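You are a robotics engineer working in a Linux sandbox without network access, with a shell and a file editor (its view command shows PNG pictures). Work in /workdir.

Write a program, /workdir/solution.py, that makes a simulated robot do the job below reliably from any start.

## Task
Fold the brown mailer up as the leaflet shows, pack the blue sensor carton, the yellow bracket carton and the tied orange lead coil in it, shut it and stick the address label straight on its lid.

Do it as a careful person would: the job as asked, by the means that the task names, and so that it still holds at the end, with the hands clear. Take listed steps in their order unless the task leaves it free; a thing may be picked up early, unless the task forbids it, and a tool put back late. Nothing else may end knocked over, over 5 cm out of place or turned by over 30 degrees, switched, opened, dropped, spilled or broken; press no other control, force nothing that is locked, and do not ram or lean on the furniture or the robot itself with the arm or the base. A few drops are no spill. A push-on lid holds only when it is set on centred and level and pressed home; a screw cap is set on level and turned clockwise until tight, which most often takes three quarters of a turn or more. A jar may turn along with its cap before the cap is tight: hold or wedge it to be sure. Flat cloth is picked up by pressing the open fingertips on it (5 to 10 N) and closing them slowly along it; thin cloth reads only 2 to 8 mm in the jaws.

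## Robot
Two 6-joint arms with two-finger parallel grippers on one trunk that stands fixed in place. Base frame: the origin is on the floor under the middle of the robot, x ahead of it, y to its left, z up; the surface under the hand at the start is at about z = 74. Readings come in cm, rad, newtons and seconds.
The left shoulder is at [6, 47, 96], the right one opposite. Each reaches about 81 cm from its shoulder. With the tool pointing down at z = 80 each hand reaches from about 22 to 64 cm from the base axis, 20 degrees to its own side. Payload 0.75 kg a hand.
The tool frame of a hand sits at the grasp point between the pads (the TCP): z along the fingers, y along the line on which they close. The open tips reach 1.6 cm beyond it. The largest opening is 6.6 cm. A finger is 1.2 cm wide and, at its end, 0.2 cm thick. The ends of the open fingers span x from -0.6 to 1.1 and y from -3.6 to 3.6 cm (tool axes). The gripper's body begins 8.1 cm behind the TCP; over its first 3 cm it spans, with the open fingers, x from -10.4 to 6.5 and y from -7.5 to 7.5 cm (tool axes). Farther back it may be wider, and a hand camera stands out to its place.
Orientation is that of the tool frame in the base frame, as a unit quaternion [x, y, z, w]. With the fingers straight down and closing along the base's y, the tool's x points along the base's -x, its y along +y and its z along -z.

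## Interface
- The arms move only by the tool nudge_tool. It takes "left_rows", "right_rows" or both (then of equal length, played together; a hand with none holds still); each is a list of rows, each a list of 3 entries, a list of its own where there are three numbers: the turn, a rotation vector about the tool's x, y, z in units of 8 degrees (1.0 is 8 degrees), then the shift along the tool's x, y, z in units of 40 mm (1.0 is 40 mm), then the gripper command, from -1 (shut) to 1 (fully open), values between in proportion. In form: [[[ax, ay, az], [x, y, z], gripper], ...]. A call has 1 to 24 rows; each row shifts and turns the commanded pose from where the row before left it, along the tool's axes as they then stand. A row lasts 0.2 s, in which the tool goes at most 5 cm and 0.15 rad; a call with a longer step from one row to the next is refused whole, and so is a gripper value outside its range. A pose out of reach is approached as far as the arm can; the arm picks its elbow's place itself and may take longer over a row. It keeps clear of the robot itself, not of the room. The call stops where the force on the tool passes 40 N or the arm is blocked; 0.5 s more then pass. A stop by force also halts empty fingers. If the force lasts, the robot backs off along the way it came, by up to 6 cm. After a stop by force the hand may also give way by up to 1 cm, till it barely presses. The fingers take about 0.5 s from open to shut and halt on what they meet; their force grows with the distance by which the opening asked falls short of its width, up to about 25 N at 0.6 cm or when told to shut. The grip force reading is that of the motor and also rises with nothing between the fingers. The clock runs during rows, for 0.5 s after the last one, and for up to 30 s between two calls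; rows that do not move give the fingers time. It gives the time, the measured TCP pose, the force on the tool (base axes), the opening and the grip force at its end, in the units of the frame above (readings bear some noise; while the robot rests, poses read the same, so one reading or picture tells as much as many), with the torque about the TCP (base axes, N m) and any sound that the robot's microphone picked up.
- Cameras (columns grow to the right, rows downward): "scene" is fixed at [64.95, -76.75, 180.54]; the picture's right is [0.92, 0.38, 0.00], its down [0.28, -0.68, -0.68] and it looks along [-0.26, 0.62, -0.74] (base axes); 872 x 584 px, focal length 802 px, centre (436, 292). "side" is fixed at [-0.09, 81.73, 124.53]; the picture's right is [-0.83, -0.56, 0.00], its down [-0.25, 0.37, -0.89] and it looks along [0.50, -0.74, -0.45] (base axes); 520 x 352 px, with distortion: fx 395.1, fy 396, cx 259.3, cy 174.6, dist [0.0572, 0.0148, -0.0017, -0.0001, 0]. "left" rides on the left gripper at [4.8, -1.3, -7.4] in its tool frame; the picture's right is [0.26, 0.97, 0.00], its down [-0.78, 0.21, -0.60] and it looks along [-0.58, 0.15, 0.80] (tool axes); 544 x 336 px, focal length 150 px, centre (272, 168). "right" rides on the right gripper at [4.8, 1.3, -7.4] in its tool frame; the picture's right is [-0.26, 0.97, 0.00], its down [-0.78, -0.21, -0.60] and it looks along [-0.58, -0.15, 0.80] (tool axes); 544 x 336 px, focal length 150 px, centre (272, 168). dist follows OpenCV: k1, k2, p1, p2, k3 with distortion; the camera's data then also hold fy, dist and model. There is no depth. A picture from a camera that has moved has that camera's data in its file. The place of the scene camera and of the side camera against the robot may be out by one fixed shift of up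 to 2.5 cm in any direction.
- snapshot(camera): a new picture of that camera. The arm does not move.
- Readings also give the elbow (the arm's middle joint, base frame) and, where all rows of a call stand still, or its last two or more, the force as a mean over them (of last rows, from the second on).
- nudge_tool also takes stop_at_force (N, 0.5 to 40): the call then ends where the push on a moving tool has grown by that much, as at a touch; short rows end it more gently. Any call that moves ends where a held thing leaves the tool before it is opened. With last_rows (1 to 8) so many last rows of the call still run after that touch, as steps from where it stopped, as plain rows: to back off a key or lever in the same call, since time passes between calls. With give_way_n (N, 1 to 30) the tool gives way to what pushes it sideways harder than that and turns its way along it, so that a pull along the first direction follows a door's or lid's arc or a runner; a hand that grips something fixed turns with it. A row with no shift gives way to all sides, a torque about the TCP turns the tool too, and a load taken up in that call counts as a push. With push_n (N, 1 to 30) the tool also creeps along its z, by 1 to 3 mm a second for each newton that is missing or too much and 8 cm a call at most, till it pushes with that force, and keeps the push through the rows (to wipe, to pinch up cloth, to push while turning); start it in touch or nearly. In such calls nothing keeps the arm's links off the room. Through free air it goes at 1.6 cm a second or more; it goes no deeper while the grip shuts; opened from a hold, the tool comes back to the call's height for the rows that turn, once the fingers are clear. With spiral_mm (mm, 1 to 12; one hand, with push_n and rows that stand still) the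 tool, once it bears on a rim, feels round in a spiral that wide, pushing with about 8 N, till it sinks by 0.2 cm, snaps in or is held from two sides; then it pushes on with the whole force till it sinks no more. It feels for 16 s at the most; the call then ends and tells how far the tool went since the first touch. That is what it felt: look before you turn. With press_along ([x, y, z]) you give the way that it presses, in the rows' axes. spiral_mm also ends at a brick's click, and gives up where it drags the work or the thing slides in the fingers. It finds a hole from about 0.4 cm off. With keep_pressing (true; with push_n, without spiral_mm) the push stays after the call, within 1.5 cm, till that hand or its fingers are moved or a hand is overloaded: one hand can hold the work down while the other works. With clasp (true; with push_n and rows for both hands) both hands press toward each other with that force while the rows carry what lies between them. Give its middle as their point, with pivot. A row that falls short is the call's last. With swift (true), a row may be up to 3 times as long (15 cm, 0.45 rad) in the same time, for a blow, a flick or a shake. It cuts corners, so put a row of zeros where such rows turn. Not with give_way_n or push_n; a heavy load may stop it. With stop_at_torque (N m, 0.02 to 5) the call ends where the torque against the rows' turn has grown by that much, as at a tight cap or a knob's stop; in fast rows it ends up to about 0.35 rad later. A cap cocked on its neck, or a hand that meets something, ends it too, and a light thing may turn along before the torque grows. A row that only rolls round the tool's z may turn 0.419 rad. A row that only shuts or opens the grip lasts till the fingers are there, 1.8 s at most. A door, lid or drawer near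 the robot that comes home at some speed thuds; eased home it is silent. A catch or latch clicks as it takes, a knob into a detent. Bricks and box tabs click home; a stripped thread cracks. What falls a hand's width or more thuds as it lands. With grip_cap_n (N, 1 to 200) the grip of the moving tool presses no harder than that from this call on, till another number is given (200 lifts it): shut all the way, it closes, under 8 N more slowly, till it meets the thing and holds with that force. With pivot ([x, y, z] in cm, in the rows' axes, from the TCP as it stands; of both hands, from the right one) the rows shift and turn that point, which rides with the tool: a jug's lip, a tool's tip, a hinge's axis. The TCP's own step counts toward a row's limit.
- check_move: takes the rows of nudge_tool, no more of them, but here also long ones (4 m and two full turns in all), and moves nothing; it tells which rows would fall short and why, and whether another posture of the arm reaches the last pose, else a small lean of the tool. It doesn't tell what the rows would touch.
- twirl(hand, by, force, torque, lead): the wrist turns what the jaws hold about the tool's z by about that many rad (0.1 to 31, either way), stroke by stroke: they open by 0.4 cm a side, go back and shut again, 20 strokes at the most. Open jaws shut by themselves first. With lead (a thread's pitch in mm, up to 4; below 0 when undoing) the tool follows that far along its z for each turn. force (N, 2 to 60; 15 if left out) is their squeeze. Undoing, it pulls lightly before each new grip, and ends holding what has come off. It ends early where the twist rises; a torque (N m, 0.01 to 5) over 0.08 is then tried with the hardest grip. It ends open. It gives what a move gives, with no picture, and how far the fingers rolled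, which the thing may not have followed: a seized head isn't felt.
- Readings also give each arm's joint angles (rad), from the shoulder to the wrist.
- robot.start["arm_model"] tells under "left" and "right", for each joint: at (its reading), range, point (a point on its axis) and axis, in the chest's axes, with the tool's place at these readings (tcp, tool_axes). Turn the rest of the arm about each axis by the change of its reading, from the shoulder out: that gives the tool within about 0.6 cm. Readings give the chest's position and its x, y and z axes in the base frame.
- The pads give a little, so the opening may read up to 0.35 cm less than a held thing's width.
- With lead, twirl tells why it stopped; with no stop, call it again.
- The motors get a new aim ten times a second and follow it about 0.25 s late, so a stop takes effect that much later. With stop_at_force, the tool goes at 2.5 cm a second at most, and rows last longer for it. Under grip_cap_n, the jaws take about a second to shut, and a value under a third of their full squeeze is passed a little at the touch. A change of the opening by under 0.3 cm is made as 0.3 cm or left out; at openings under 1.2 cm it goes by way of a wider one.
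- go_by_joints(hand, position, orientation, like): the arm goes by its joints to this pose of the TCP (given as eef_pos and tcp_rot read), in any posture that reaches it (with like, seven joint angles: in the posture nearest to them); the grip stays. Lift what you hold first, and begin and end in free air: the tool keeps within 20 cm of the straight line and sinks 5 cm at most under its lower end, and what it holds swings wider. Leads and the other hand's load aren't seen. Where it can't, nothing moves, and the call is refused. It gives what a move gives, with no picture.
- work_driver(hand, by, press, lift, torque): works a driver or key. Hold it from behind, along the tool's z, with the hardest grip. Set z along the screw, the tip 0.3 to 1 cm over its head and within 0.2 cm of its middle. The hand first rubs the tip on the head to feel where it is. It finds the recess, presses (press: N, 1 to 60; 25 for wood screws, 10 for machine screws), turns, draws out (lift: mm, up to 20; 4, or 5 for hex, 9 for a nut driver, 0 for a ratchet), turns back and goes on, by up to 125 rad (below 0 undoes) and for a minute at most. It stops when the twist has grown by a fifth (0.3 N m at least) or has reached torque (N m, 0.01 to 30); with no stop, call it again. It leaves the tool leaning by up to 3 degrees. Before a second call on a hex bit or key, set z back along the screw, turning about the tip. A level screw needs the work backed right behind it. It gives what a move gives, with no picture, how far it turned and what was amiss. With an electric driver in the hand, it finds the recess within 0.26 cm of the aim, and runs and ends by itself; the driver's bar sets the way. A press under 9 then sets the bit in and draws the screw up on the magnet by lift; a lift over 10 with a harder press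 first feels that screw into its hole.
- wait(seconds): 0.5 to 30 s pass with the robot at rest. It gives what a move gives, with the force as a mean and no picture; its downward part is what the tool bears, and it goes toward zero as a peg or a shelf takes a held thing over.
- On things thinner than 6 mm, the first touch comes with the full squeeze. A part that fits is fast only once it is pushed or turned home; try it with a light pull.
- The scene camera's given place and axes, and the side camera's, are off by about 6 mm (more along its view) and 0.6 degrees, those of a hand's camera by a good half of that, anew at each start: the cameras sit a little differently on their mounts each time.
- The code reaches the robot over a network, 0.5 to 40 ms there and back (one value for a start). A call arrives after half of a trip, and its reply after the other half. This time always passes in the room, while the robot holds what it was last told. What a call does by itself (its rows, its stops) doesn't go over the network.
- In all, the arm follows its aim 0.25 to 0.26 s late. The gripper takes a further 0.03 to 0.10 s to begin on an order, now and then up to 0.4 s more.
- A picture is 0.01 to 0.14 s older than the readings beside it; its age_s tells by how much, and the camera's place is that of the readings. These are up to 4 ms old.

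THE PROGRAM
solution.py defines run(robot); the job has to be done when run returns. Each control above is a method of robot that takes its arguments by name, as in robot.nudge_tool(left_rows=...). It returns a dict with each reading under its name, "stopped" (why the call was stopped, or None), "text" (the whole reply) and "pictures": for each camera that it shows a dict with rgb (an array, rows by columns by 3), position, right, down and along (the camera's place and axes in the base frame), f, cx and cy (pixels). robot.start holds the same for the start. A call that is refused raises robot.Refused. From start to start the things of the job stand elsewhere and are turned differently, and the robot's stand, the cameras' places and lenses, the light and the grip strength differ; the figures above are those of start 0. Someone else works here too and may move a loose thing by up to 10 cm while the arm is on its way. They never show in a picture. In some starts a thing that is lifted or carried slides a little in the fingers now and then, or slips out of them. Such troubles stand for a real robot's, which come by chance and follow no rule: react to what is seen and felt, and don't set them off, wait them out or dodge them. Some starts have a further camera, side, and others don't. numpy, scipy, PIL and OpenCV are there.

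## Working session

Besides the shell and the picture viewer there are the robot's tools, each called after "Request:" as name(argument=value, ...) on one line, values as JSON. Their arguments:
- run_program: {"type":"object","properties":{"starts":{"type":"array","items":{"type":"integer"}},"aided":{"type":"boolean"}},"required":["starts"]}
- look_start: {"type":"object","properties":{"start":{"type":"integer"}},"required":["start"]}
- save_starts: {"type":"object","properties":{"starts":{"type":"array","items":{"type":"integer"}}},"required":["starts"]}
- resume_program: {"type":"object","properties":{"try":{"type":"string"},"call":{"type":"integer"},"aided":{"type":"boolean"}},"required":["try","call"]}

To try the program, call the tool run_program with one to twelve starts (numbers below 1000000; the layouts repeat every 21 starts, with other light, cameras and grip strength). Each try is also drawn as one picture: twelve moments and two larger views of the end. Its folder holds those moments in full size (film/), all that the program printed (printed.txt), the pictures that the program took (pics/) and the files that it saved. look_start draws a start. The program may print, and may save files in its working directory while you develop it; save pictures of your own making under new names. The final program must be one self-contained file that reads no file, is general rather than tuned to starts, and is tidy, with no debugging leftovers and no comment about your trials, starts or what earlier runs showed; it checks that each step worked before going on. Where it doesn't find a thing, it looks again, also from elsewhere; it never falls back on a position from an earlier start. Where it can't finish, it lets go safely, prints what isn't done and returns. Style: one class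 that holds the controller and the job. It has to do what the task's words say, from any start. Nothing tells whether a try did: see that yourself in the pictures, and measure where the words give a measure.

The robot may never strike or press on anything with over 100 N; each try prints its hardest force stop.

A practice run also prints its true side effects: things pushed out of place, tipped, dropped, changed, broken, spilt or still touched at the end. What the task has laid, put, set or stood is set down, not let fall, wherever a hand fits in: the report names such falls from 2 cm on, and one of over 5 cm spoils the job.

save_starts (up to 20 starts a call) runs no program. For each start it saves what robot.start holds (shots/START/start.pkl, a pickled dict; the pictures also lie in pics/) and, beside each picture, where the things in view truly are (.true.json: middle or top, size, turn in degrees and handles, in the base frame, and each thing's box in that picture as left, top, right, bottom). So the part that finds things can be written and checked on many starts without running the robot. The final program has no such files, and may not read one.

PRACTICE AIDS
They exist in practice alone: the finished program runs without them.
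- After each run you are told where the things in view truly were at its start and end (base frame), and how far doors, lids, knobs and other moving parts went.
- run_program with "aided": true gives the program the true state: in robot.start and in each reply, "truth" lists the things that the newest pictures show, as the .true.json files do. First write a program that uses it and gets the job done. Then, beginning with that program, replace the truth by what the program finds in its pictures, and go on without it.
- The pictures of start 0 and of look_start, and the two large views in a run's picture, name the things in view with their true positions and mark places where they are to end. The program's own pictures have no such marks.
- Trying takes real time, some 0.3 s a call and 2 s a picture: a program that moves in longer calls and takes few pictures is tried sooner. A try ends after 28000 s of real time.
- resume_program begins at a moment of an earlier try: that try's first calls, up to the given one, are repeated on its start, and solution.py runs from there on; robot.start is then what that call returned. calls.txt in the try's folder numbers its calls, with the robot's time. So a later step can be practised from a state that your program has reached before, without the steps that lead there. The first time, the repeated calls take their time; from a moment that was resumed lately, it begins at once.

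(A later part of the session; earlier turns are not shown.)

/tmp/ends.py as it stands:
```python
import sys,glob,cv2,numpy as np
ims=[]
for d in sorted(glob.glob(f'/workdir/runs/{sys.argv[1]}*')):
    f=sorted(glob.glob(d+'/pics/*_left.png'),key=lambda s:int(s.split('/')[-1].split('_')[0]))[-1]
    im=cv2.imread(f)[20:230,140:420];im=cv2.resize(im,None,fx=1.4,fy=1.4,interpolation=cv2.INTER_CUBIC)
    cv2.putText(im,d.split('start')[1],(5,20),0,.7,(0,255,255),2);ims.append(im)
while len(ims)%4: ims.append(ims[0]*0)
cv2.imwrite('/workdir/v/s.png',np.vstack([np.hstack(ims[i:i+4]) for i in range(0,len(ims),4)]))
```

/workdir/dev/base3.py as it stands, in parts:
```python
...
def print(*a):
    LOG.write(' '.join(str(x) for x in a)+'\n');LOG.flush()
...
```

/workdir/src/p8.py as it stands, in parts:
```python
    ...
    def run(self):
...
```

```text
truly, parts that move: brown mailer right outer wall turns from 90 (shut) to 0 (open) degrees: -0 at the start, -5.3 to 90.5 on the way, 89.5 at the end; brown mailer back wall turns from 90 (shut) to 0 (open) degrees: -0 at the start, -0 to 161.2 on the way, 91.2 at the end; brown mailer front wall turns from 90 (shut) to 0 (open) degrees: 0 at the start, 0 to 148.6 on the way, 89.3 at the end; brown mailer right wall top turns from 90 (shut) to 0 (open) degrees: 0 at the start, -0.3 to 98.4 on the way, 93.5 at the end; brown mailer right back ear turns from 90 (shut) to 0 (open) degrees: 0 at the start, -74.8 to 145.6 on the way, 89.5 at the end; brown mailer right front ear turns from 90 (shut) to 0 (open) degrees: -0 at the start, -28.5 to 153.9 on the way, 89.5 at the end; brown mailer right inner wall turns from 90 (shut) to 0 (open) degrees: 0 at the start, 0 to 110.5 on the way, 85.8 at the end; brown mailer left inner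 wall turns from 90 (shut) to 0 (open) degrees: 0 at the start, 0 to 110 on the way, 87 at the end
The mailer is folded, packed, shut and labelled.

start 139: the program ran to its end; ended at 888 s after 465 calls; force stops 0; side effects: none; picture: runs/120_start139/film.png
truly, at the start (base frame, cm): brown mailer middle [26.3, -4.8, 74.1], turned -75.0 degrees; blue sensor carton middle [44.5, 23.3, 74.9], turned -173.0 degrees; brown mailer inside top [26.7, -4.7, 74.3], turned -75.0 degrees; yellow bracket carton middle [34.9, 33.4, 74.9], turned 19.0 degrees; tied orange lead coil middle [61.4, 31.2, 74.8], turned 3.0 degrees; address label middle [40.5, -38.4, 81.5], turned -60.0 degrees; brown mailer right back ear middle [37.4, -13.7, 74.1], turned to 0.0 degrees (shut 90.0, open 0.0); brown mailer right outer wall middle [29.4, -16.6, 74.1], turned to -0.0 degrees (shut 90.0, open 0.0); brown mailer right wall top middle [30.3, -19.8, 74.1], turned to 0.0 degrees (shut 90.0, open 0.0); brown mailer back wall middle [34.6, -2.6, 74.1], turned to -0.0 degrees (shut 90.0, open 0.0); brown mailer right inner wall middle [31.1, -22.8, 74.1], turned to 0.0 degrees (shut 90.0, open 0.0); brown mailer right lid wing middle [45.4, -10.4, 74.1], turned to 0.0 degrees (shut 90.0, open 0.0); brown mailer right front ear middle [21.1, -18.0, 74.1], turned to -0.0 degrees (shut 90.0, open 0.0); brown mailer lid middle [42.7, -0.4, 74.1], turned to -0.0 degrees (shut 90.0, open 0.0); brown mailer front wall middle [18.1, -7.0, 74.1], turned to 0.0 degrees (shut 90.0, open 0.0); brown mailer left back ear middle [31.5, 8.5, 74.1], turned to 0.0 degrees (shut 90.0, open 0.0)
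truly, at the end (base frame, cm): brown mailer middle [38.4, 2.2, 74.1], turned -90.0 degrees; blue sensor carton middle [39.5, 8.1, 75.2], turned 179.0 degrees; brown mailer inside top [38.8, 2.2, 74.3], turned -90.0 degrees; yellow bracket carton middle [40.5, 3.1, 75.2], turned -178.0 degrees; tied orange lead coil middle [37.2, -3.1, 75.1], turned -25.0 degrees; address label middle [38.9, -0.1, 79.9], turned -91.0 degrees; brown mailer right wall top middle [38.5, -6.8, 79.9], turned to 94.5 degrees (shut 90.0, open 0.0); brown mailer left wall top middle [38.4, 11.2, 79.9], turned to 92.3 degrees (shut 90.0, open 0.0); brown mailer right front ear middle [35.3, -6.8, 76.9], turned to 89.5 degrees (shut 90.0, open 0.0); brown mailer right outer wall middle [38.5, -7.1, 77.1], turned to 89.6 degrees (shut 90.0, open 0.0); brown mailer right lid wing middle [38.5, -6.1, 77.6], turned to 88.2 degrees (shut 90.0, open 0.0); brown mailer left outer wall middle [38.4, 11.6, 77.1], turned to 89.5 degrees (shut 90.0, open 0.0); brown mailer right inner wall middle [38.5, -6.5, 77.0], turned to 85.5 degrees (shut 90.0, open 0.0); brown mailer left lid wing middle [38.4, 10.4, 77.6], turned to 88.9 degrees (shut 90.0, open 0.0); brown mailer left inner wall middle [38.4, 10.8, 77.1], turned to 87.0 degrees (shut 90.0, open 0.0); label feeder middle [44.2, -36.2, 77.7], turned -60.0 degrees
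truly, parts that move: brown mailer right back ear turns from 90 (shut) to 0 (open) degrees: 0 at the start, -73.5 to 147 on the way, 89.5 at the end; brown mailer right outer wall turns from 90 (shut) to 0 (open) degrees: -0 at the start, -5.2 to 90.5 on the way, 89.6 at the end; brown mailer right wall top turns from 90 (shut) to 0 (open) degrees: 0 at the start, -0.3 to 99.1 on the way, 94.5 at the end; brown mailer back wall turns from 90 (shut) to 0 (open) degrees: -0 at the start, -0 to 160.8 on the way, 91.1 at the end; brown mailer right inner wall turns from 90 (shut) to 0 (open) degrees: 0 at the start, 0 to 111.2 on the way, 85.5 at the end; brown mailer right lid wing turns from 90 (shut) to 0 (open) degrees: 0 at the start, 0 to 99.3 on the way, 88.2 at the end; brown mailer right front ear turns from 90 (shut) to 0 (open) degrees: -0 at the start, -32.3 to 149.6 on the way, 89.5 at the end; brown mailer lid turns from 90 (shut) to 0 (open) degrees: -0 at the start, -2 to 91.3 on the way, 91.3 at the end
The mailer is folded, packed, shut and labelled.

start 140: the program ran to its end; ended at 827 s after 420 calls; force stops 0; side effects: none; picture: runs/120_start140/film.png
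truly, at the start (base frame, cm): brown mailer middle [36.5, 6.1, 74.1], turned -99.0 degrees; blue sensor carton middle [53.2, 41.8, 74.9], turned -97.0 degrees; brown mailer inside top [36.9, 6.0, 74.3], turned -99.0 degrees; yellow bracket carton middle [58.0, 26.7, 74.9], turned -71.0 degrees; tied orange lead coil middle [40.7, 35.4, 74.8], turned -57.0 degrees; address label middle [42.0, -38.3, 81.5], turned -86.0 degrees; brown mailer left inner wall middle [39.4, 24.5, 74.1], turned to 0.0 degrees (shut 90.0, open 0.0); brown mailer left wall top middle [38.9, 21.4, 74.1], turned to 0.0 degrees (shut 90.0, open 0.0); brown mailer left outer wall middle [38.4, 18.2, 74.1], turned to -0.0 degrees (shut 90.0, open 0.0); brown mailer right front ear middle [26.5, -4.0, 74.1], turned to -0.0 degrees (shut 90.0, open 0.0); brown mailer left back ear middle [46.6, 16.1, 74.1], turned to 0.0 degrees (shut 90.0, open 0.0); brown mailer right outer wall middle [34.7, -6.0, 74.1], turned to -0.0 degrees (shut 90.0, open 0.0); brown mailer right wall top middle [34.2, -9.2, 74.1], turned to 0.0 degrees (shut 90.0, open 0.0); brown mailer right inner wall middle [33.7, -12.4, 74.1], turned to 0.0 degrees (shut 90.0, open 0.0); brown mailer front wall middle [28.1, 7.4, 74.1], turned to 0.0 degrees (shut 90.0, open 0.0); brown mailer left front ear middle [30.0, 18.7, 74.1], turned to -0.0 degrees (shut 90.0, open 0.0)
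truly, at the end (base frame, cm): brown mailer middle [40.0, 3.6, 74.1], turned -88.0 degrees; blue sensor carton middle [40.7, 9.2, 75.2], turned -178.0 degrees; brown mailer inside top [40.4, 3.6, 74.3], turned -88.0 degrees; yellow bracket carton middle [41.9, 4.4, 75.2], turned 2.0 degrees; tied orange lead coil middle [39.0, -1.4, 75.1], turned 23.0 degrees; address label middle [40.6, 1.4, 79.9], turned -90.0 degrees; brown mailer left wall top middle [39.7, 12.6, 79.9], turned to 92.7 degrees (shut 90.0, open 0.0); brown mailer right wall top middle [40.3, -5.4, 79.9], turned to 93.9 degrees (shut 90.0, open 0.0); brown mailer left front ear middle [36.6, 12.5, 76.9], turned to 89.5 degrees (shut 90.0, open 0.0); brown mailer left outer wall middle [39.7, 12.9, 77.1], turned to 89.5 degrees (shut 90.0, open 0.0); brown mailer left lid wing middle [39.8, 11.8, 77.6], turned to 88.9 degrees (shut 90.0, open 0.0); brown mailer left inner wall middle [39.8, 12.2, 77.1], turned to 86.6 degrees (shut 90.0, open 0.0); brown mailer right front ear middle [37.2, -5.5, 76.9], turned to 89.5 degrees (shut 90.0, open 0.0); brown mailer right outer wall middle [40.4, -5.8, 77.1], turned to 89.5 degrees (shut 90.0, open 0.0); brown mailer left back ear middle [42.9, 12.7, 76.9], turned to 89.5 degrees (shut 90.0, open 0.0); brown mailer right lid wing middle [40.4, -4.7, 77.6], turned to 88.9 degrees (shut 90.0, open 0.0)
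truly, parts that move: brown mailer left inner wall turns from 90 (shut) to 0 (open) degrees: 0 at the start, 0 to 111.6 on the way, 86.6 at the end; brown mailer left wall top turns from 90 (shut) to 0 (open) degrees: 0 at the start, -0.5 to 98.8 on the way, 92.7 at the end; brown mailer left outer wall turns from 90 (shut) to 0 (open) degrees: -0 at the start, -0.1 to 90.5 on the way, 89.5 at the end; brown mailer right front ear turns from 90 (shut) to 0 (open) degrees: -0 at the start, -32.4 to 153.8 on the way, 89.5 at the end; brown mailer left back ear turns from 90 (shut) to 0 (open) degrees: 0 at the start, -72 to 145.1 on the way, 89.5 at the end; brown mailer right outer wall turns from 90 (shut) to 0 (open) degrees: -0 at the start, -5.8 to 90.5 on the way, 89.5 at the end; brown mailer right wall top turns from 90 (shut) to 0 (open) degrees: 0 at the start, -0.3 to 99.3 on the way, 93.9 at the end; brown mailer right inner wall turns from 90 (shut) to 0 (open) degrees: 0 at the start, 0 to 106.6 on the way, 85.4 at the end
The mailer is folded, packed, shut and labelled.

start 141: the program ran to its end; ended at 824 s after 437 calls; force stops 0; side effects: none; picture: runs/120_start141/film.png
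truly, at the start (base frame, cm): brown mailer middle [31.0, 4.3, 74.1], turned -69.0 degrees; blue sensor carton middle [32.7, 34.2, 74.9], turned -121.0 degrees; brown mailer inside top [31.4, 4.5, 74.3], turned -69.0 degrees; yellow bracket carton middle [51.8, 28.0, 74.9], turned 145.0 degrees; tied orange lead coil middle [43.7, 48.5, 74.8], turned 16.0 degrees; address label middle [33.6, -33.0, 81.5], turned -97.0 degrees; brown mailer right front ear middle [27.3, -9.4, 74.1], turned to -0.0 degrees (shut 90.0, open 0.0); brown mailer right outer wall middle [35.4, -7.1, 74.1], turned to -0.0 degrees (shut 90.0, open 0.0); brown mailer front wall middle [23.0, 1.2, 74.1], turned to 0.0 degrees (shut 90.0, open 0.0); brown mailer right wall top middle [36.6, -10.1, 74.1], turned to 0.0 degrees (shut 90.0, open 0.0); brown mailer right inner wall middle [37.8, -13.0, 74.1], turned to 0.0 degrees (shut 90.0, open 0.0); brown mailer right back ear middle [43.0, -3.3, 74.1], turned to 0.0 degrees (shut 90.0, open 0.0); brown mailer back wall middle [39.0, 7.5, 74.1], turned to -0.0 degrees (shut 90.0, open 0.0); brown mailer left front ear middle [19.0, 12.0, 74.1], turned to -0.0 degrees (shut 90.0, open 0.0); brown mailer left lid wing middle [43.1, 20.2, 74.1], turned to 0.0 degrees (shut 90.0, open 0.0); brown mailer left outer wall middle [26.5, 15.8, 74.1], turned to -0.0 degrees (shut 90.0, open 0.0)
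truly, at the end (base frame, cm): brown mailer middle [40.1, 3.5, 74.1], turned -88.0 degrees; blue sensor carton middle [40.6, 9.1, 75.2], turned 1.0 degrees; brown mailer inside top [40.5, 3.5, 74.3], turned -88.0 degrees; yellow bracket carton middle [41.7, 4.5, 75.2], turned -178.0 degrees; tied orange lead coil middle [39.0, -1.7, 75.1], turned -38.0 degrees; address label middle [40.4, 1.2, 79.9], turned -90.0 degrees; label feeder middle [37.9, -33.5, 77.7], turned -97.0 degrees; brown mailer right wall top middle [40.3, -5.5, 79.9], turned to 94.8 degrees (shut 90.0, open 0.0); brown mailer left wall top middle [39.8, 12.5, 79.9], turned to 92.1 degrees (shut 90.0, open 0.0); brown mailer right front ear middle [37.1, -5.6, 76.9], turned to 89.5 degrees (shut 90.0, open 0.0); brown mailer left front ear middle [36.6, 12.4, 76.9], turned to 89.5 degrees (shut 90.0, open 0.0); brown mailer right outer wall middle [40.3, -5.9, 77.1], turned to 89.6 degrees (shut 90.0, open 0.0); brown mailer left outer wall middle [39.8, 12.8, 77.1], turned to 89.5 degrees (shut 90.0, open 0.0); brown mailer right lid wing middle [40.3, -4.8, 77.6], turned to 88.4 degrees (shut 90.0, open 0.0); brown mailer right inner wall middle [40.3, -5.2, 77.0], turned to 85.0 degrees (shut 90.0, open 0.0); brown mailer left lid wing middle [39.9, 11.7, 77.6], turned to 88.9 degrees (shut 90.0, open 0.0)
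truly, parts that move: brown mailer right front ear turns from 90 (shut) to 0 (open) degrees: -0 at the start, -34.3 to 150.7 on the way, 89.5 at the end; brown mailer right outer wall turns from 90 (shut) to 0 (open) degrees: -0 at the start, -6 to 90.5 on the way, 89.6 at the end; brown mailer front wall turns from 90 (shut) to 0 (open) degrees: 0 at the start, 0 to 89.8 on the way, 89.3 at the end; brown mailer right wall top turns from 90 (shut) to 0 (open) degrees: 0 at the start, -0.3 to 99.1 on the way, 94.8 at the end; brown mailer right inner wall turns from 90 (shut) to 0 (open) degrees: 0 at the start, -0.1 to 108.8 on the way, 85 at the end; brown mailer right back ear turns from 90 (shut) to 0 (open) degrees: 0 at the start, -73.5 to 150.7 on the way, 89.5 at the end; brown mailer back wall turns from 90 (shut) to 0 (open) degrees: -0 at the start, -0 to 160.8 on the way, 91.1 at the end; brown mailer left front ear turns from 90 (shut) to 0 (open) degrees: -0 at the start, -41.4 to 149.8 on the way, 89.5 at the end
The mailer is folded, packed, shut and labelled.

start 142: the program ran to its end; ended at 876 s after 463 calls; force stops 0; side effects: none; picture: runs/120_start142/film.png
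truly, at the start (base frame, cm): brown mailer middle [38.9, -1.1, 74.1], turned -164.0 degrees; blue sensor carton middle [40.3, 22.1, 74.9], turned 158.0 degrees; brown mailer inside top [39.0, -1.5, 74.3], turned -164.0 degrees; yellow bracket carton middle [55.7, 27.4, 74.9], turned 52.0 degrees; tied orange lead coil middle [71.6, 29.4, 74.8], turned -39.0 degrees; address label middle [38.4, -39.5, 81.5], turned -104.0 degrees; brown mailer front wall middle [36.5, 7.1, 74.1], turned to 0.0 degrees (shut 90.0, open 0.0); brown mailer left front ear middle [47.6, 10.2, 74.1], turned to -0.0 degrees (shut 90.0, open 0.0); brown mailer right front ear middle [25.5, 3.9, 74.1], turned to -0.0 degrees (shut 90.0, open 0.0); brown mailer left outer wall middle [50.6, 2.3, 74.1], turned to -0.0 degrees (shut 90.0, open 0.0); brown mailer right back ear middle [30.1, -12.3, 74.1], turned to 0.0 degrees (shut 90.0, open 0.0); brown mailer right outer wall middle [27.1, -4.4, 74.1], turned to -0.0 degrees (shut 90.0, open 0.0); brown mailer right wall top middle [24.0, -5.3, 74.1], turned to -0.0 degrees (shut 90.0, open 0.0); brown mailer left wall top middle [53.8, 3.2, 74.1], turned to 0.0 degrees (shut 90.0, open 0.0); brown mailer right inner wall middle [20.9, -6.2, 74.1], turned to -0.0 degrees (shut 90.0, open 0.0); brown mailer left inner wall middle [56.8, 4.0, 74.1], turned to 0.0 degrees (shut 90.0, open 0.0)
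truly, at the end (base frame, cm): brown mailer middle [39.7, 3.6, 74.1], turned -88.0 degrees; blue sensor carton middle [40.1, 9.1, 75.2], turned -177.0 degrees; brown mailer inside top [40.1, 3.7, 74.3], turned -88.0 degrees; yellow bracket carton middle [41.2, 4.4, 75.2], turned -177.0 degrees; tied orange lead coil middle [38.4, -1.5, 75.1], turned -12.0 degrees; address label middle [40.0, 1.6, 79.9], turned -90.0 degrees; brown mailer left wall top middle [39.4, 12.7, 79.9], turned to 92.1 degrees (shut 90.0, open 0.0); brown mailer right wall top middle [40.1, -5.4, 79.9], turned to 94.8 degrees (shut 90.0, open 0.0); brown mailer left front ear middle [36.2, 12.5, 76.9], turned to 89.5 degrees (shut 90.0, open 0.0); brown mailer left outer wall middle [39.4, 13.0, 77.1], turned to 89.5 degrees (shut 90.0, open 0.0); brown mailer left lid wing middle [39.5, 11.9, 77.6], turned to 88.9 degrees (shut 90.0, open 0.0); brown mailer left inner wall middle [39.4, 12.3, 77.1], turned to 87.1 degrees (shut 90.0, open 0.0); brown mailer right front ear middle [36.9, -5.5, 76.9], turned to 89.5 degrees (shut 90.0, open 0.0); brown mailer right outer wall middle [40.1, -5.7, 77.1], turned to 89.6 degrees (shut 90.0, open 0.0); brown mailer left back ear middle [42.5, 12.8, 76.9], turned to 89.5 degrees (shut 90.0, open 0.0); brown mailer right lid wing middle [40.1, -4.6, 77.6], turned to 88.2 degrees (shut 90.0, open 0.0)
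truly, parts that move: brown mailer front wall turns from 90 (shut) to 0 (open) degrees: 0 at the start, -0.1 to 89.6 on the way, 89.3 at the end; brown mailer left front ear turns from 90 (shut) to 0 (open) degrees: -0 at the start, -42.5 to 155.5 on the way, 89.5 at the end; brown mailer right front ear turns from 90 (shut) to 0 (open) degrees: -0 at the start, -28.2 to 153 on the way, 89.5 at the end; brown mailer left outer wall turns from 90 (shut) to 0 (open) degrees: -0 at the start, -0.3 to 90.5 on the way, 89.5 at the end; brown mailer right back ear turns from 90 (shut) to 0 (open) degrees: 0 at the start, -75.5 to 147 on the way, 89.5 at the end; brown mailer right outer wall turns from 90 (shut) to 0 (open) degrees: -0 at the start, -5.2 to 90.5 on the way, 89.6 at the end; brown mailer right wall top turns from 90 (shut) to 0 (open) degrees: -0 at the start, -0.3 to 98.5 on the way, 94.8 at the end; brown mailer left wall top turns from 90 (shut) to 0 (open) degrees: 0 at the start, -0.4 to 98.7 on the way, 92.1 at the end
The mailer is folded, packed, shut and labelled.

start 143: the program ran to its end; ended at 846 s after 430 calls; force stops 0; side effects: none; picture: runs/120_start143/film.png
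truly, at the start (base frame, cm): brown mailer middle [34.4, 3.7, 74.1], turned -70.0 degrees; blue sensor carton middle [29.4, 38.1, 74.9], turned 10.0 degrees; brown mailer inside top [34.8, 3.9, 74.3], turned -70.0 degrees; yellow bracket carton middle [45.1, 34.3, 74.9], turned 33.0 degrees; tied orange lead coil middle [55.9, 27.4, 74.8], turned -127.0 degrees; address label middle [49.5, -32.8, 81.5], turned -90.0 degrees; brown mailer front wall middle [26.4, 0.8, 74.1], turned to 0.0 degrees (shut 90.0, open 0.0); brown mailer right front ear middle [30.5, -10.0, 74.1], turned to -0.0 degrees (shut 90.0, open 0.0); brown mailer right outer wall middle [38.7, -7.8, 74.1], turned to -0.0 degrees (shut 90.0, open 0.0); brown mailer left front ear middle [22.5, 11.6, 74.1], turned to -0.0 degrees (shut 90.0, open 0.0); brown mailer right wall top middle [39.8, -10.8, 74.1], turned to 0.0 degrees (shut 90.0, open 0.0); brown mailer back wall middle [42.4, 6.7, 74.1], turned to -0.0 degrees (shut 90.0, open 0.0); brown mailer left outer wall middle [30.1, 15.2, 74.1], turned to -0.0 degrees (shut 90.0, open 0.0); brown mailer right inner wall middle [40.9, -13.8, 74.1], turned to 0.0 degrees (shut 90.0, open 0.0); brown mailer left lid wing middle [46.8, 19.3, 74.1], turned to 0.0 degrees (shut 90.0, open 0.0); brown mailer right back ear middle [46.3, -4.1, 74.1], turned to 0.0 degrees (shut 90.0, open 0.0)
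truly, at the end (base frame, cm): brown mailer middle [40.6, 3.4, 74.1], turned -88.0 degrees; blue sensor carton middle [41.1, 8.8, 75.2], turned -177.0 degrees; brown mailer inside top [41.0, 3.5, 74.3], turned -88.0 degrees; yellow bracket carton middle [42.4, 4.2, 75.2], turned 2.0 degrees; tied orange lead coil middle [39.4, -1.7, 75.1], turned -116.0 degrees; address label middle [41.0, 1.3, 79.9], turned -89.0 degrees; brown mailer left wall top middle [40.3, 12.5, 79.9], turned to 92.8 degrees (shut 90.0, open 0.0); brown mailer right wall top middle [41.0, -5.6, 79.9], turned to 93.7 degrees (shut 90.0, open 0.0); brown mailer left front ear middle [37.1, 12.3, 76.9], turned to 89.5 degrees (shut 90.0, open 0.0); brown mailer left outer wall middle [40.3, 12.8, 77.1], turned to 89.5 degrees (shut 90.0, open 0.0); brown mailer left lid wing middle [40.4, 11.7, 77.6], turned to 88.9 degrees (shut 90.0, open 0.0); brown mailer right front ear middle [37.8, -5.7, 76.9], turned to 89.5 degrees (shut 90.0, open 0.0); brown mailer left inner wall middle [40.3, 12.1, 77.1], turned to 86.5 degrees (shut 90.0, open 0.0); brown mailer right outer wall middle [41.0, -5.9, 77.1], turned to 89.5 degrees (shut 90.0, open 0.0); brown mailer right lid wing middle [41.0, -4.8, 77.6], turned to 88.9 degrees (shut 90.0, open 0.0); brown mailer right inner wall middle [40.9, -5.2, 77.1], turned to 85.6 degrees (shut 90.0, open 0.0)
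truly, parts that move: brown mailer front wall turns from 90 (shut) to 0 (open) degrees: 0 at the start, 0 to 148.3 on the way, 89.3 at the end; brown mailer right front ear turns from 90 (shut) to 0 (open) degrees: -0 at the start, -27.8 to 152.2 on the way, 89.5 at the end; brown mailer right outer wall turns from 90 (shut) to 0 (open) degrees: -0 at the start, -3.7 to 90.5 on the way, 89.5 at the end; brown mailer left front ear turns from 90 (shut) to 0 (open) degrees: -0 at the start, -38.7 to 154.5 on the way, 89.5 at the end; brown mailer right wall top turns from 90 (shut) to 0 (open) degrees: 0 at the start, -0.3 to 99.3 on the way, 93.7 at the end; brown mailer back wall turns from 90 (shut) to 0 (open) degrees: -0 at the start, -0 to 160.8 on the way, 91.1 at the end; brown mailer left outer wall turns from 90 (shut) to 0 (open) degrees: -0 at the start, -0.1 to 90.5 on the way, 89.5 at the end; brown mailer right inner wall turns from 90 (shut) to 0 (open) degrees: 0 at the start, 0 to 111.1 on the way, 85.6 at the end
The mailer is folded, packed, shut and labelled.

start 144: the program ran to its end; ended at 874 s after 459 calls; force stops 0; side effects: none; picture: runs/120_start144/film.png
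truly, at the start (base frame, cm): brown mailer middle [41.3, 7.2, 74.1], turned -176.0 degrees; blue sensor carton middle [42.3, 23.9, 74.9], turned 162.0 degrees; brown mailer inside top [41.4, 6.8, 74.3], turned -176.0 degrees; yellow bracket carton middle [27.0, 25.9, 74.9], turned -61.0 degrees; tied orange lead coil middle [44.5, 36.7, 74.8], turned -89.0 degrees; address label middle [36.6, -39.4, 81.5], turned -57.0 degrees; brown mailer right back ear middle [30.4, -2.0, 74.1], turned to 0.0 degrees (shut 90.0, open 0.0); brown mailer back wall middle [41.9, -1.4, 74.1], turned to -0.0 degrees (shut 90.0, open 0.0); brown mailer right lid wing middle [32.2, -10.5, 74.1], turned to 0.0 degrees (shut 90.0, open 0.0); brown mailer lid middle [42.5, -9.7, 74.1], turned to -0.0 degrees (shut 90.0, open 0.0); brown mailer right outer wall middle [29.1, 6.3, 74.1], turned to -0.0 degrees (shut 90.0, open 0.0); brown mailer right wall top middle [25.9, 6.1, 74.1], turned to -0.0 degrees (shut 90.0, open 0.0); brown mailer right inner wall middle [22.7, 5.9, 74.1], turned to -0.0 degrees (shut 90.0, open 0.0); brown mailer tuck flap middle [43.0, -17.7, 74.1], turned to -0.0 degrees (shut 90.0, open 0.0); brown mailer left back ear middle [53.3, -0.4, 74.1], turned to 0.0 degrees (shut 90.0, open 0.0); brown mailer left lid wing middle [52.8, -9.1, 74.1], turned to 0.0 degrees (shut 90.0, open 0.0)
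truly, at the end (base frame, cm): brown mailer middle [40.2, 3.7, 74.1], turned -88.0 degrees; blue sensor carton middle [40.3, 8.8, 75.2], turned -178.0 degrees; brown mailer inside top [40.6, 3.7, 74.3], turned -88.0 degrees; yellow bracket carton middle [41.7, 4.4, 75.2], turned 179.0 degrees; tied orange lead coil middle [38.4, -1.5, 75.1], turned -12.0 degrees; address label middle [40.3, 1.4, 79.9], turned -90.0 degrees; brown mailer left wall top middle [39.9, 12.7, 79.9], turned to 92.7 degrees (shut 90.0, open 0.0); brown mailer right wall top middle [40.5, -5.3, 79.9], turned to 94.7 degrees (shut 90.0, open 0.0); label feeder middle [40.2, -37.1, 77.7], turned -57.0 degrees; brown mailer left front ear middle [36.7, 12.6, 76.9], turned to 89.5 degrees (shut 90.0, open 0.0); brown mailer left outer wall middle [39.9, 13.1, 77.1], turned to 89.5 degrees (shut 90.0, open 0.0); brown mailer right front ear middle [37.3, -5.4, 76.9], turned to 89.5 degrees (shut 90.0, open 0.0); brown mailer left lid wing middle [40.0, 12.0, 77.6], turned to 88.9 degrees (shut 90.0, open 0.0); brown mailer left inner wall middle [39.9, 12.4, 77.1], turned to 86.6 degrees (shut 90.0, open 0.0); brown mailer right outer wall middle [40.5, -5.6, 77.1], turned to 89.6 degrees (shut 90.0, open 0.0); brown mailer right lid wing middle [40.5, -4.5, 77.6], turned to 88.2 degrees (shut 90.0, open 0.0)
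truly, parts that move: brown mailer right back ear turns from 90 (shut) to 0 (open) degrees: 0 at the start, -73.9 to 146.3 on the way, 89.5 at the end; brown mailer back wall turns from 90 (shut) to 0 (open) degrees: -0 at the start, -0 to 160.9 on the way, 91.1 at the end; brown mailer right lid wing turns from 90 (shut) to 0 (open) degrees: 0 at the start, -0.1 to 101.9 on the way, 88.2 at the end; brown mailer lid turns from 90 (shut) to 0 (open) degrees: -0 at the start, -1.2 to 91.3 on the way, 91.3 at the end; brown mailer right outer wall turns from 90 (shut) to 0 (open) degrees: -0 at the start, -5 to 90.5 on the way, 89.6 at the end; brown mailer right wall top turns from 90 (shut) to 0 (open) degrees: -0 at the start, -0.3 to 99.1 on the way, 94.7 at the end; brown mailer right inner wall turns from 90 (shut) to 0 (open) degrees: -0 at the start, -0 to 107.9 on the way, 85.2 at the end; brown mailer tuck flap turns from 90 (shut) to 0 (open) degrees: -0 at the start, -0 to 117.2 on the way, 88.2 at the end
The mailer is folded, packed, shut and labelled.

start 145: the program ran to its end; ended at 897 s after 471 calls; force stops 0; side effects: none; picture: runs/120_start145/film.png
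truly, at the start (base frame, cm): brown mailer middle [42.2, -5.2, 74.1], turned 49.0 degrees; blue sensor carton middle [68.8, 41.1, 74.9], turned 21.0 degrees; brown mailer inside top [41.9, -4.9, 74.3], turned 49.0 degrees; yellow bracket carton middle [67.5, 26.2, 74.9], turned -79.0 degrees; tied orange lead coil middle [46.2, 22.8, 74.8], turned -129.0 degrees; address label middle [42.8, -34.0, 81.5], turned -102.0 degrees; brown mailer left outer wall middle [34.2, -14.4, 74.1], turned to -0.0 degrees (shut 90.0, open 0.0); brown mailer left wall top middle [32.1, -16.9, 74.1], turned to 0.0 degrees (shut 90.0, open 0.0); brown mailer left back ear middle [28.3, -8.3, 74.1], turned to 0.0 degrees (shut 90.0, open 0.0); brown mailer right lid wing middle [36.1, 13.8, 74.1], turned to 0.0 degrees (shut 90.0, open 0.0); brown mailer left inner wall middle [30.0, -19.3, 74.1], turned to 0.0 degrees (shut 90.0, open 0.0); brown mailer left front ear middle [41.1, -19.4, 74.1], turned to -0.0 degrees (shut 90.0, open 0.0); brown mailer right back ear middle [43.4, 9.0, 74.1], turned to 0.0 degrees (shut 90.0, open 0.0); brown mailer back wall middle [35.8, 0.4, 74.1], turned to -0.0 degrees (shut 90.0, open 0.0); brown mailer left lid wing middle [22.6, -1.8, 74.1], turned to 0.0 degrees (shut 90.0, open 0.0); brown mailer front wall middle [48.7, -10.8, 74.1], turned to 0.0 degrees (shut 90.0, open 0.0)
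truly, at the end (base frame, cm): brown mailer middle [40.3, 3.5, 74.1], turned -87.0 degrees; blue sensor carton middle [40.7, 8.9, 75.2], turned 3.0 degrees; brown mailer inside top [40.7, 3.5, 74.3], turned -87.0 degrees; yellow bracket carton middle [42.2, 4.4, 75.2], turned 1.0 degrees; tied orange lead coil middle [39.1, -1.4, 75.1], turned -52.0 degrees; address label middle [40.8, 1.3, 79.9], turned -89.0 degrees; brown mailer left wall top middle [39.9, 12.5, 79.9], turned to 92.9 degrees (shut 90.0, open 0.0); brown mailer right wall top middle [40.8, -5.5, 79.9], turned to 93.4 degrees (shut 90.0, open 0.0); brown mailer left front ear middle [36.7, 12.4, 76.9], turned to 89.5 degrees (shut 90.0, open 0.0); brown mailer left outer wall middle [39.9, 12.9, 77.1], turned to 89.5 degrees (shut 90.0, open 0.0); brown mailer left lid wing middle [40.0, 11.8, 77.6], turned to 88.9 degrees (shut 90.0, open 0.0); brown mailer right front ear middle [37.6, -5.6, 76.9], turned to 89.5 degrees (shut 90.0, open 0.0); brown mailer left inner wall middle [39.9, 12.2, 77.1], turned to 86.4 degrees (shut 90.0, open 0.0); brown mailer right outer wall middle [40.8, -5.8, 77.1], turned to 89.5 degrees (shut 90.0, open 0.0); brown mailer left back ear middle [43.0, 12.7, 76.9], turned to 89.5 degrees (shut 90.0, open 0.0); brown mailer right lid wing middle [40.8, -4.7, 77.6], turned to 88.9 degrees (shut 90.0, open 0.0)
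truly, parts that move: brown mailer left outer wall turns from 90 (shut) to 0 (open) degrees: -0 at the start, -0.2 to 90.5 on the way, 89.5 at the end; brown mailer left wall top turns from 90 (shut) to 0 (open) degrees: 0 at the start, -0.5 to 98.6 on the way, 92.9 at the end; brown mailer left back ear turns from 90 (shut) to 0 (open) degrees: 0 at the start, -72.7 to 145.2 on the way, 89.5 at the end; brown mailer right lid wing turns from 90 (shut) to 0 (open) degrees: 0 at the start, 0 to 92.8 on the way, 88.9 at the end; brown mailer left inner wall turns from 90 (shut) to 0 (open) degrees: 0 at the start, 0 to 109.8 on the way, 86.4 at the end; brown mailer left front ear turns from 90 (shut) to 0 (open) degrees: -0 at the start, -44.8 to 153.4 on the way, 89.5 at the end; brown mailer right back ear turns from 90 (shut) to 0 (open) degrees: 0 at the start, -75 to 149.6 on the way, 89.5 at the end; brown mailer back wall turns from 90 (shut) to 0 (open) degrees: -0 at the start, -0.3 to 161.3 on the way, 91.1 at the end
The mailer is folded, packed, shut and labelled.
```

```bash
cd /workdir; cp solution.py /tmp/final_120.py; rm -rf /tmp/src_120; cp -r src /tmp/src_120; cmp solution.py runs/120_start145/solution.py && echo same; python3 /tmp/ends.py 120; for d in runs/120_*; do python3 - $d <<'EOF'
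import sys,os
d=sys.argv[1]
L=[l.split() for l in open(d+'/calls.txt')]
w=[i for i,l in enumerate(L) if l[3]=='wait']
seg=[0]+w+[len(L)]
t=float(L[w[1]][1])
print(d[-3:],[sum(l[3]=='snapshot' for l in L[a:b]) for a,b in zip(seg,seg[1:])],[l[1] for l in L[2:] if l[3]=='go_by_joints'],'waits',L[w[0]][1],t,L[w[-1]][1],[f for f in os.listdir(d+'/film') if t-22<int(f[3:-5])<t+1])
EOF
done
```

```text
same
136 [28, 3, 2, 0, 2, 0, 21, 11] ['153.6'] waits 252.8 352.6 710.9 []
137 [27, 3, 2, 0, 2, 0, 21, 11] ['737.5', '738.3'] waits 234.0 331.1 666.0 []
138 [28, 3, 2, 0, 2, 0, 21, 11] ['757.2', '757.9'] waits 246.3 346.2 686.1 []
139 [24, 3, 2, 0, 2, 0, 24, 11] ['755.1', '755.9'] waits 197.9 294.9 686.3 []
140 [22, 3, 2, 0, 2, 0, 21, 11] ['699.2', '699.9'] waits 196.0 292.1 631.3 []
141 [23, 3, 2, 0, 2, 0, 21, 11] ['701.4', '702.1'] waits 194.8 292.3 631.2 []
142 [26, 3, 2, 0, 2, 0, 21, 11] ['748.9', '749.6'] waits 235.7 337.0 679.6 []
143 [22, 3, 2, 0, 2, 0, 21, 11] ['717.8', '718.5'] waits 187.8 288.5 647.1 ['06_288s.png']
144 [26, 3, 2, 0, 2, 0, 21, 11] ['734.0', '734.7'] waits 230.8 330.3 664.5 []
145 [26, 3, 2, 0, 2, 0, 21, 11] ['770.7', '771.5'] waits 243.3 342.8 700.9 []
```

View /workdir/v/s.png

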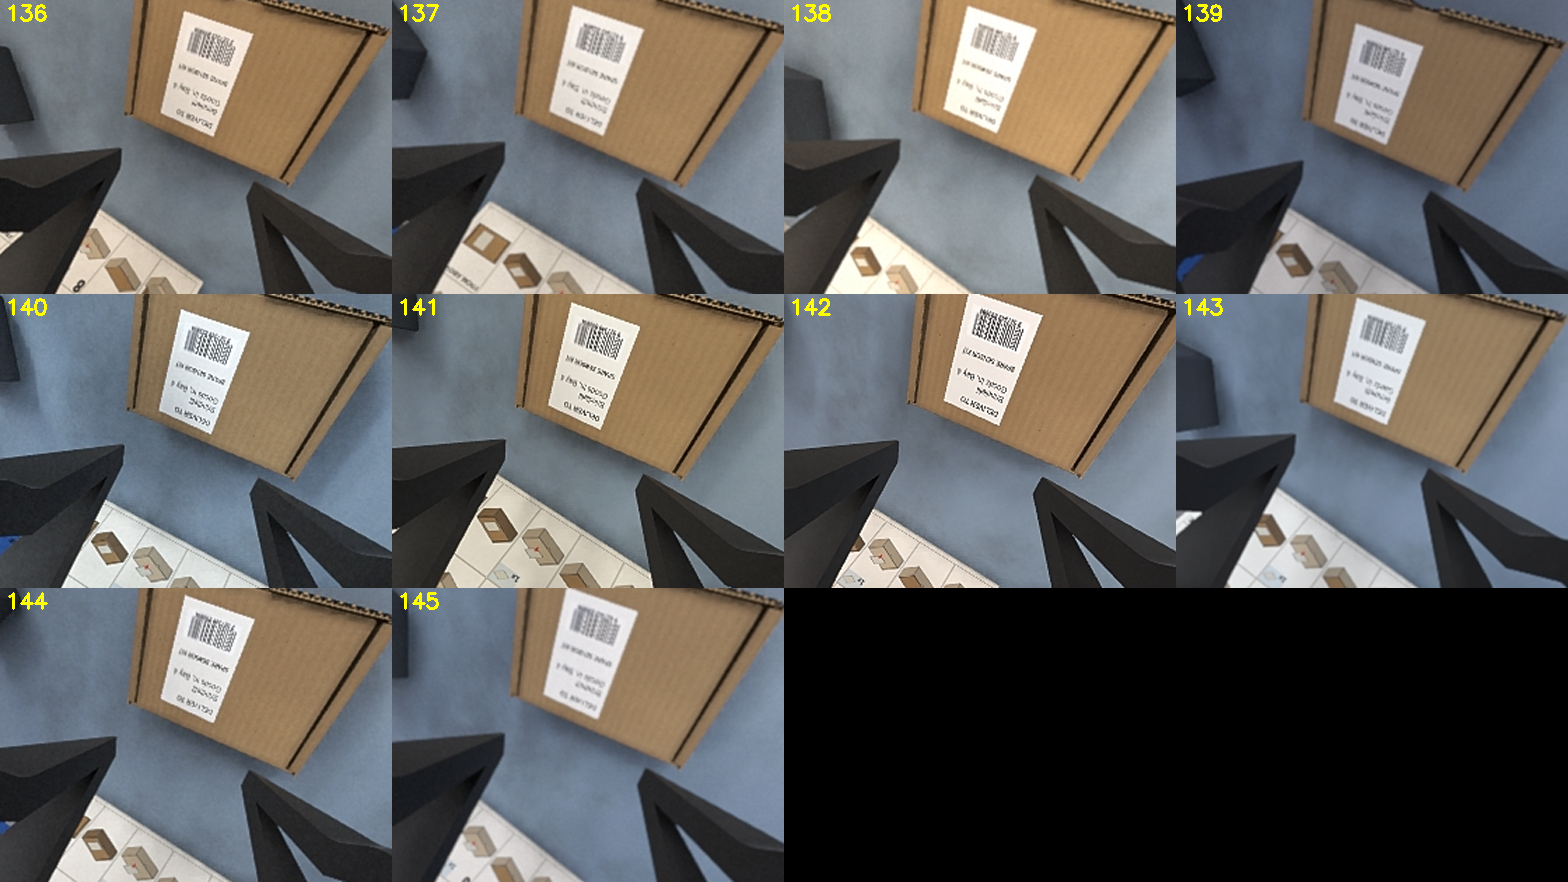

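```bash
cd /workdir; cat > /tmp/sheet.py <<'EOF'
import glob,cv2,numpy as np
def pics(run):
    out=[]
    for f in sorted(glob.glob(f'/workdir/runs/{run}/pics/*_left.png'),key=lambda s:int(s.split('/')[-1].split('_')[0])):
        n=int(f.split('/')[-1].split('_')[0])
        im=cv2.resize(cv2.imread(f),None,fx=.5,fy=.5,interpolation=cv2.INTER_AREA);cv2.putText(im,f'{run[-3:]}:{n}',(5,18),0,.6,(0,255,255),2);out.append(im)
    return out
ims=pics('120_start139')[-21:-6]
cv2.imwrite('/workdir/v/s.png',np.vstack([np.hstack(ims[i:i+5]) for i in range(0,len(ims),5)]))
EOF
python3 /tmp/sheet.py
```

```text
(no output)
```

View /workdir/v/s.png

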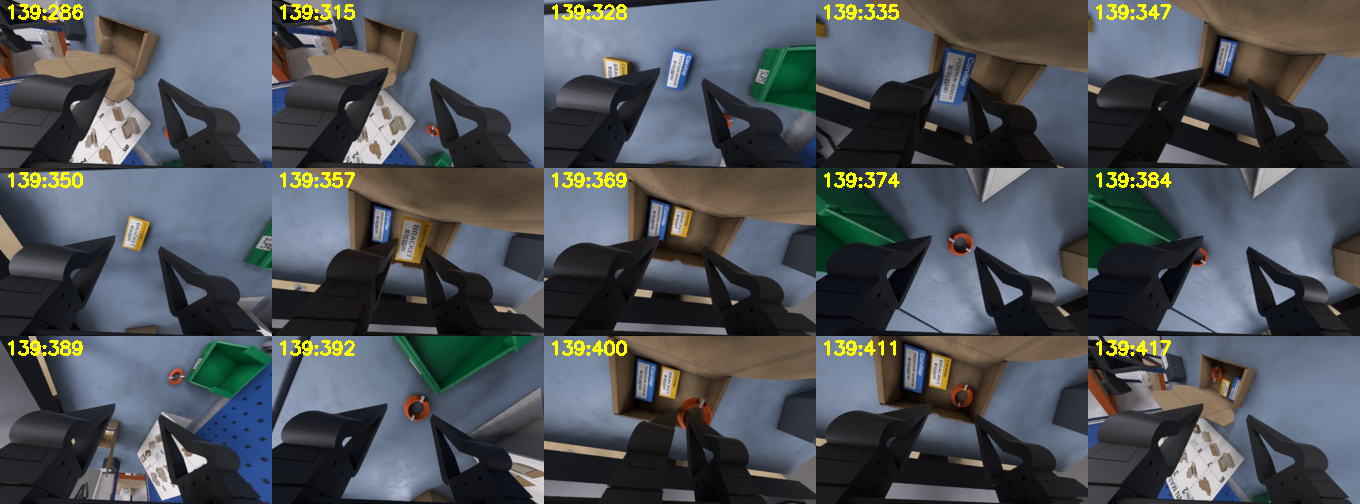

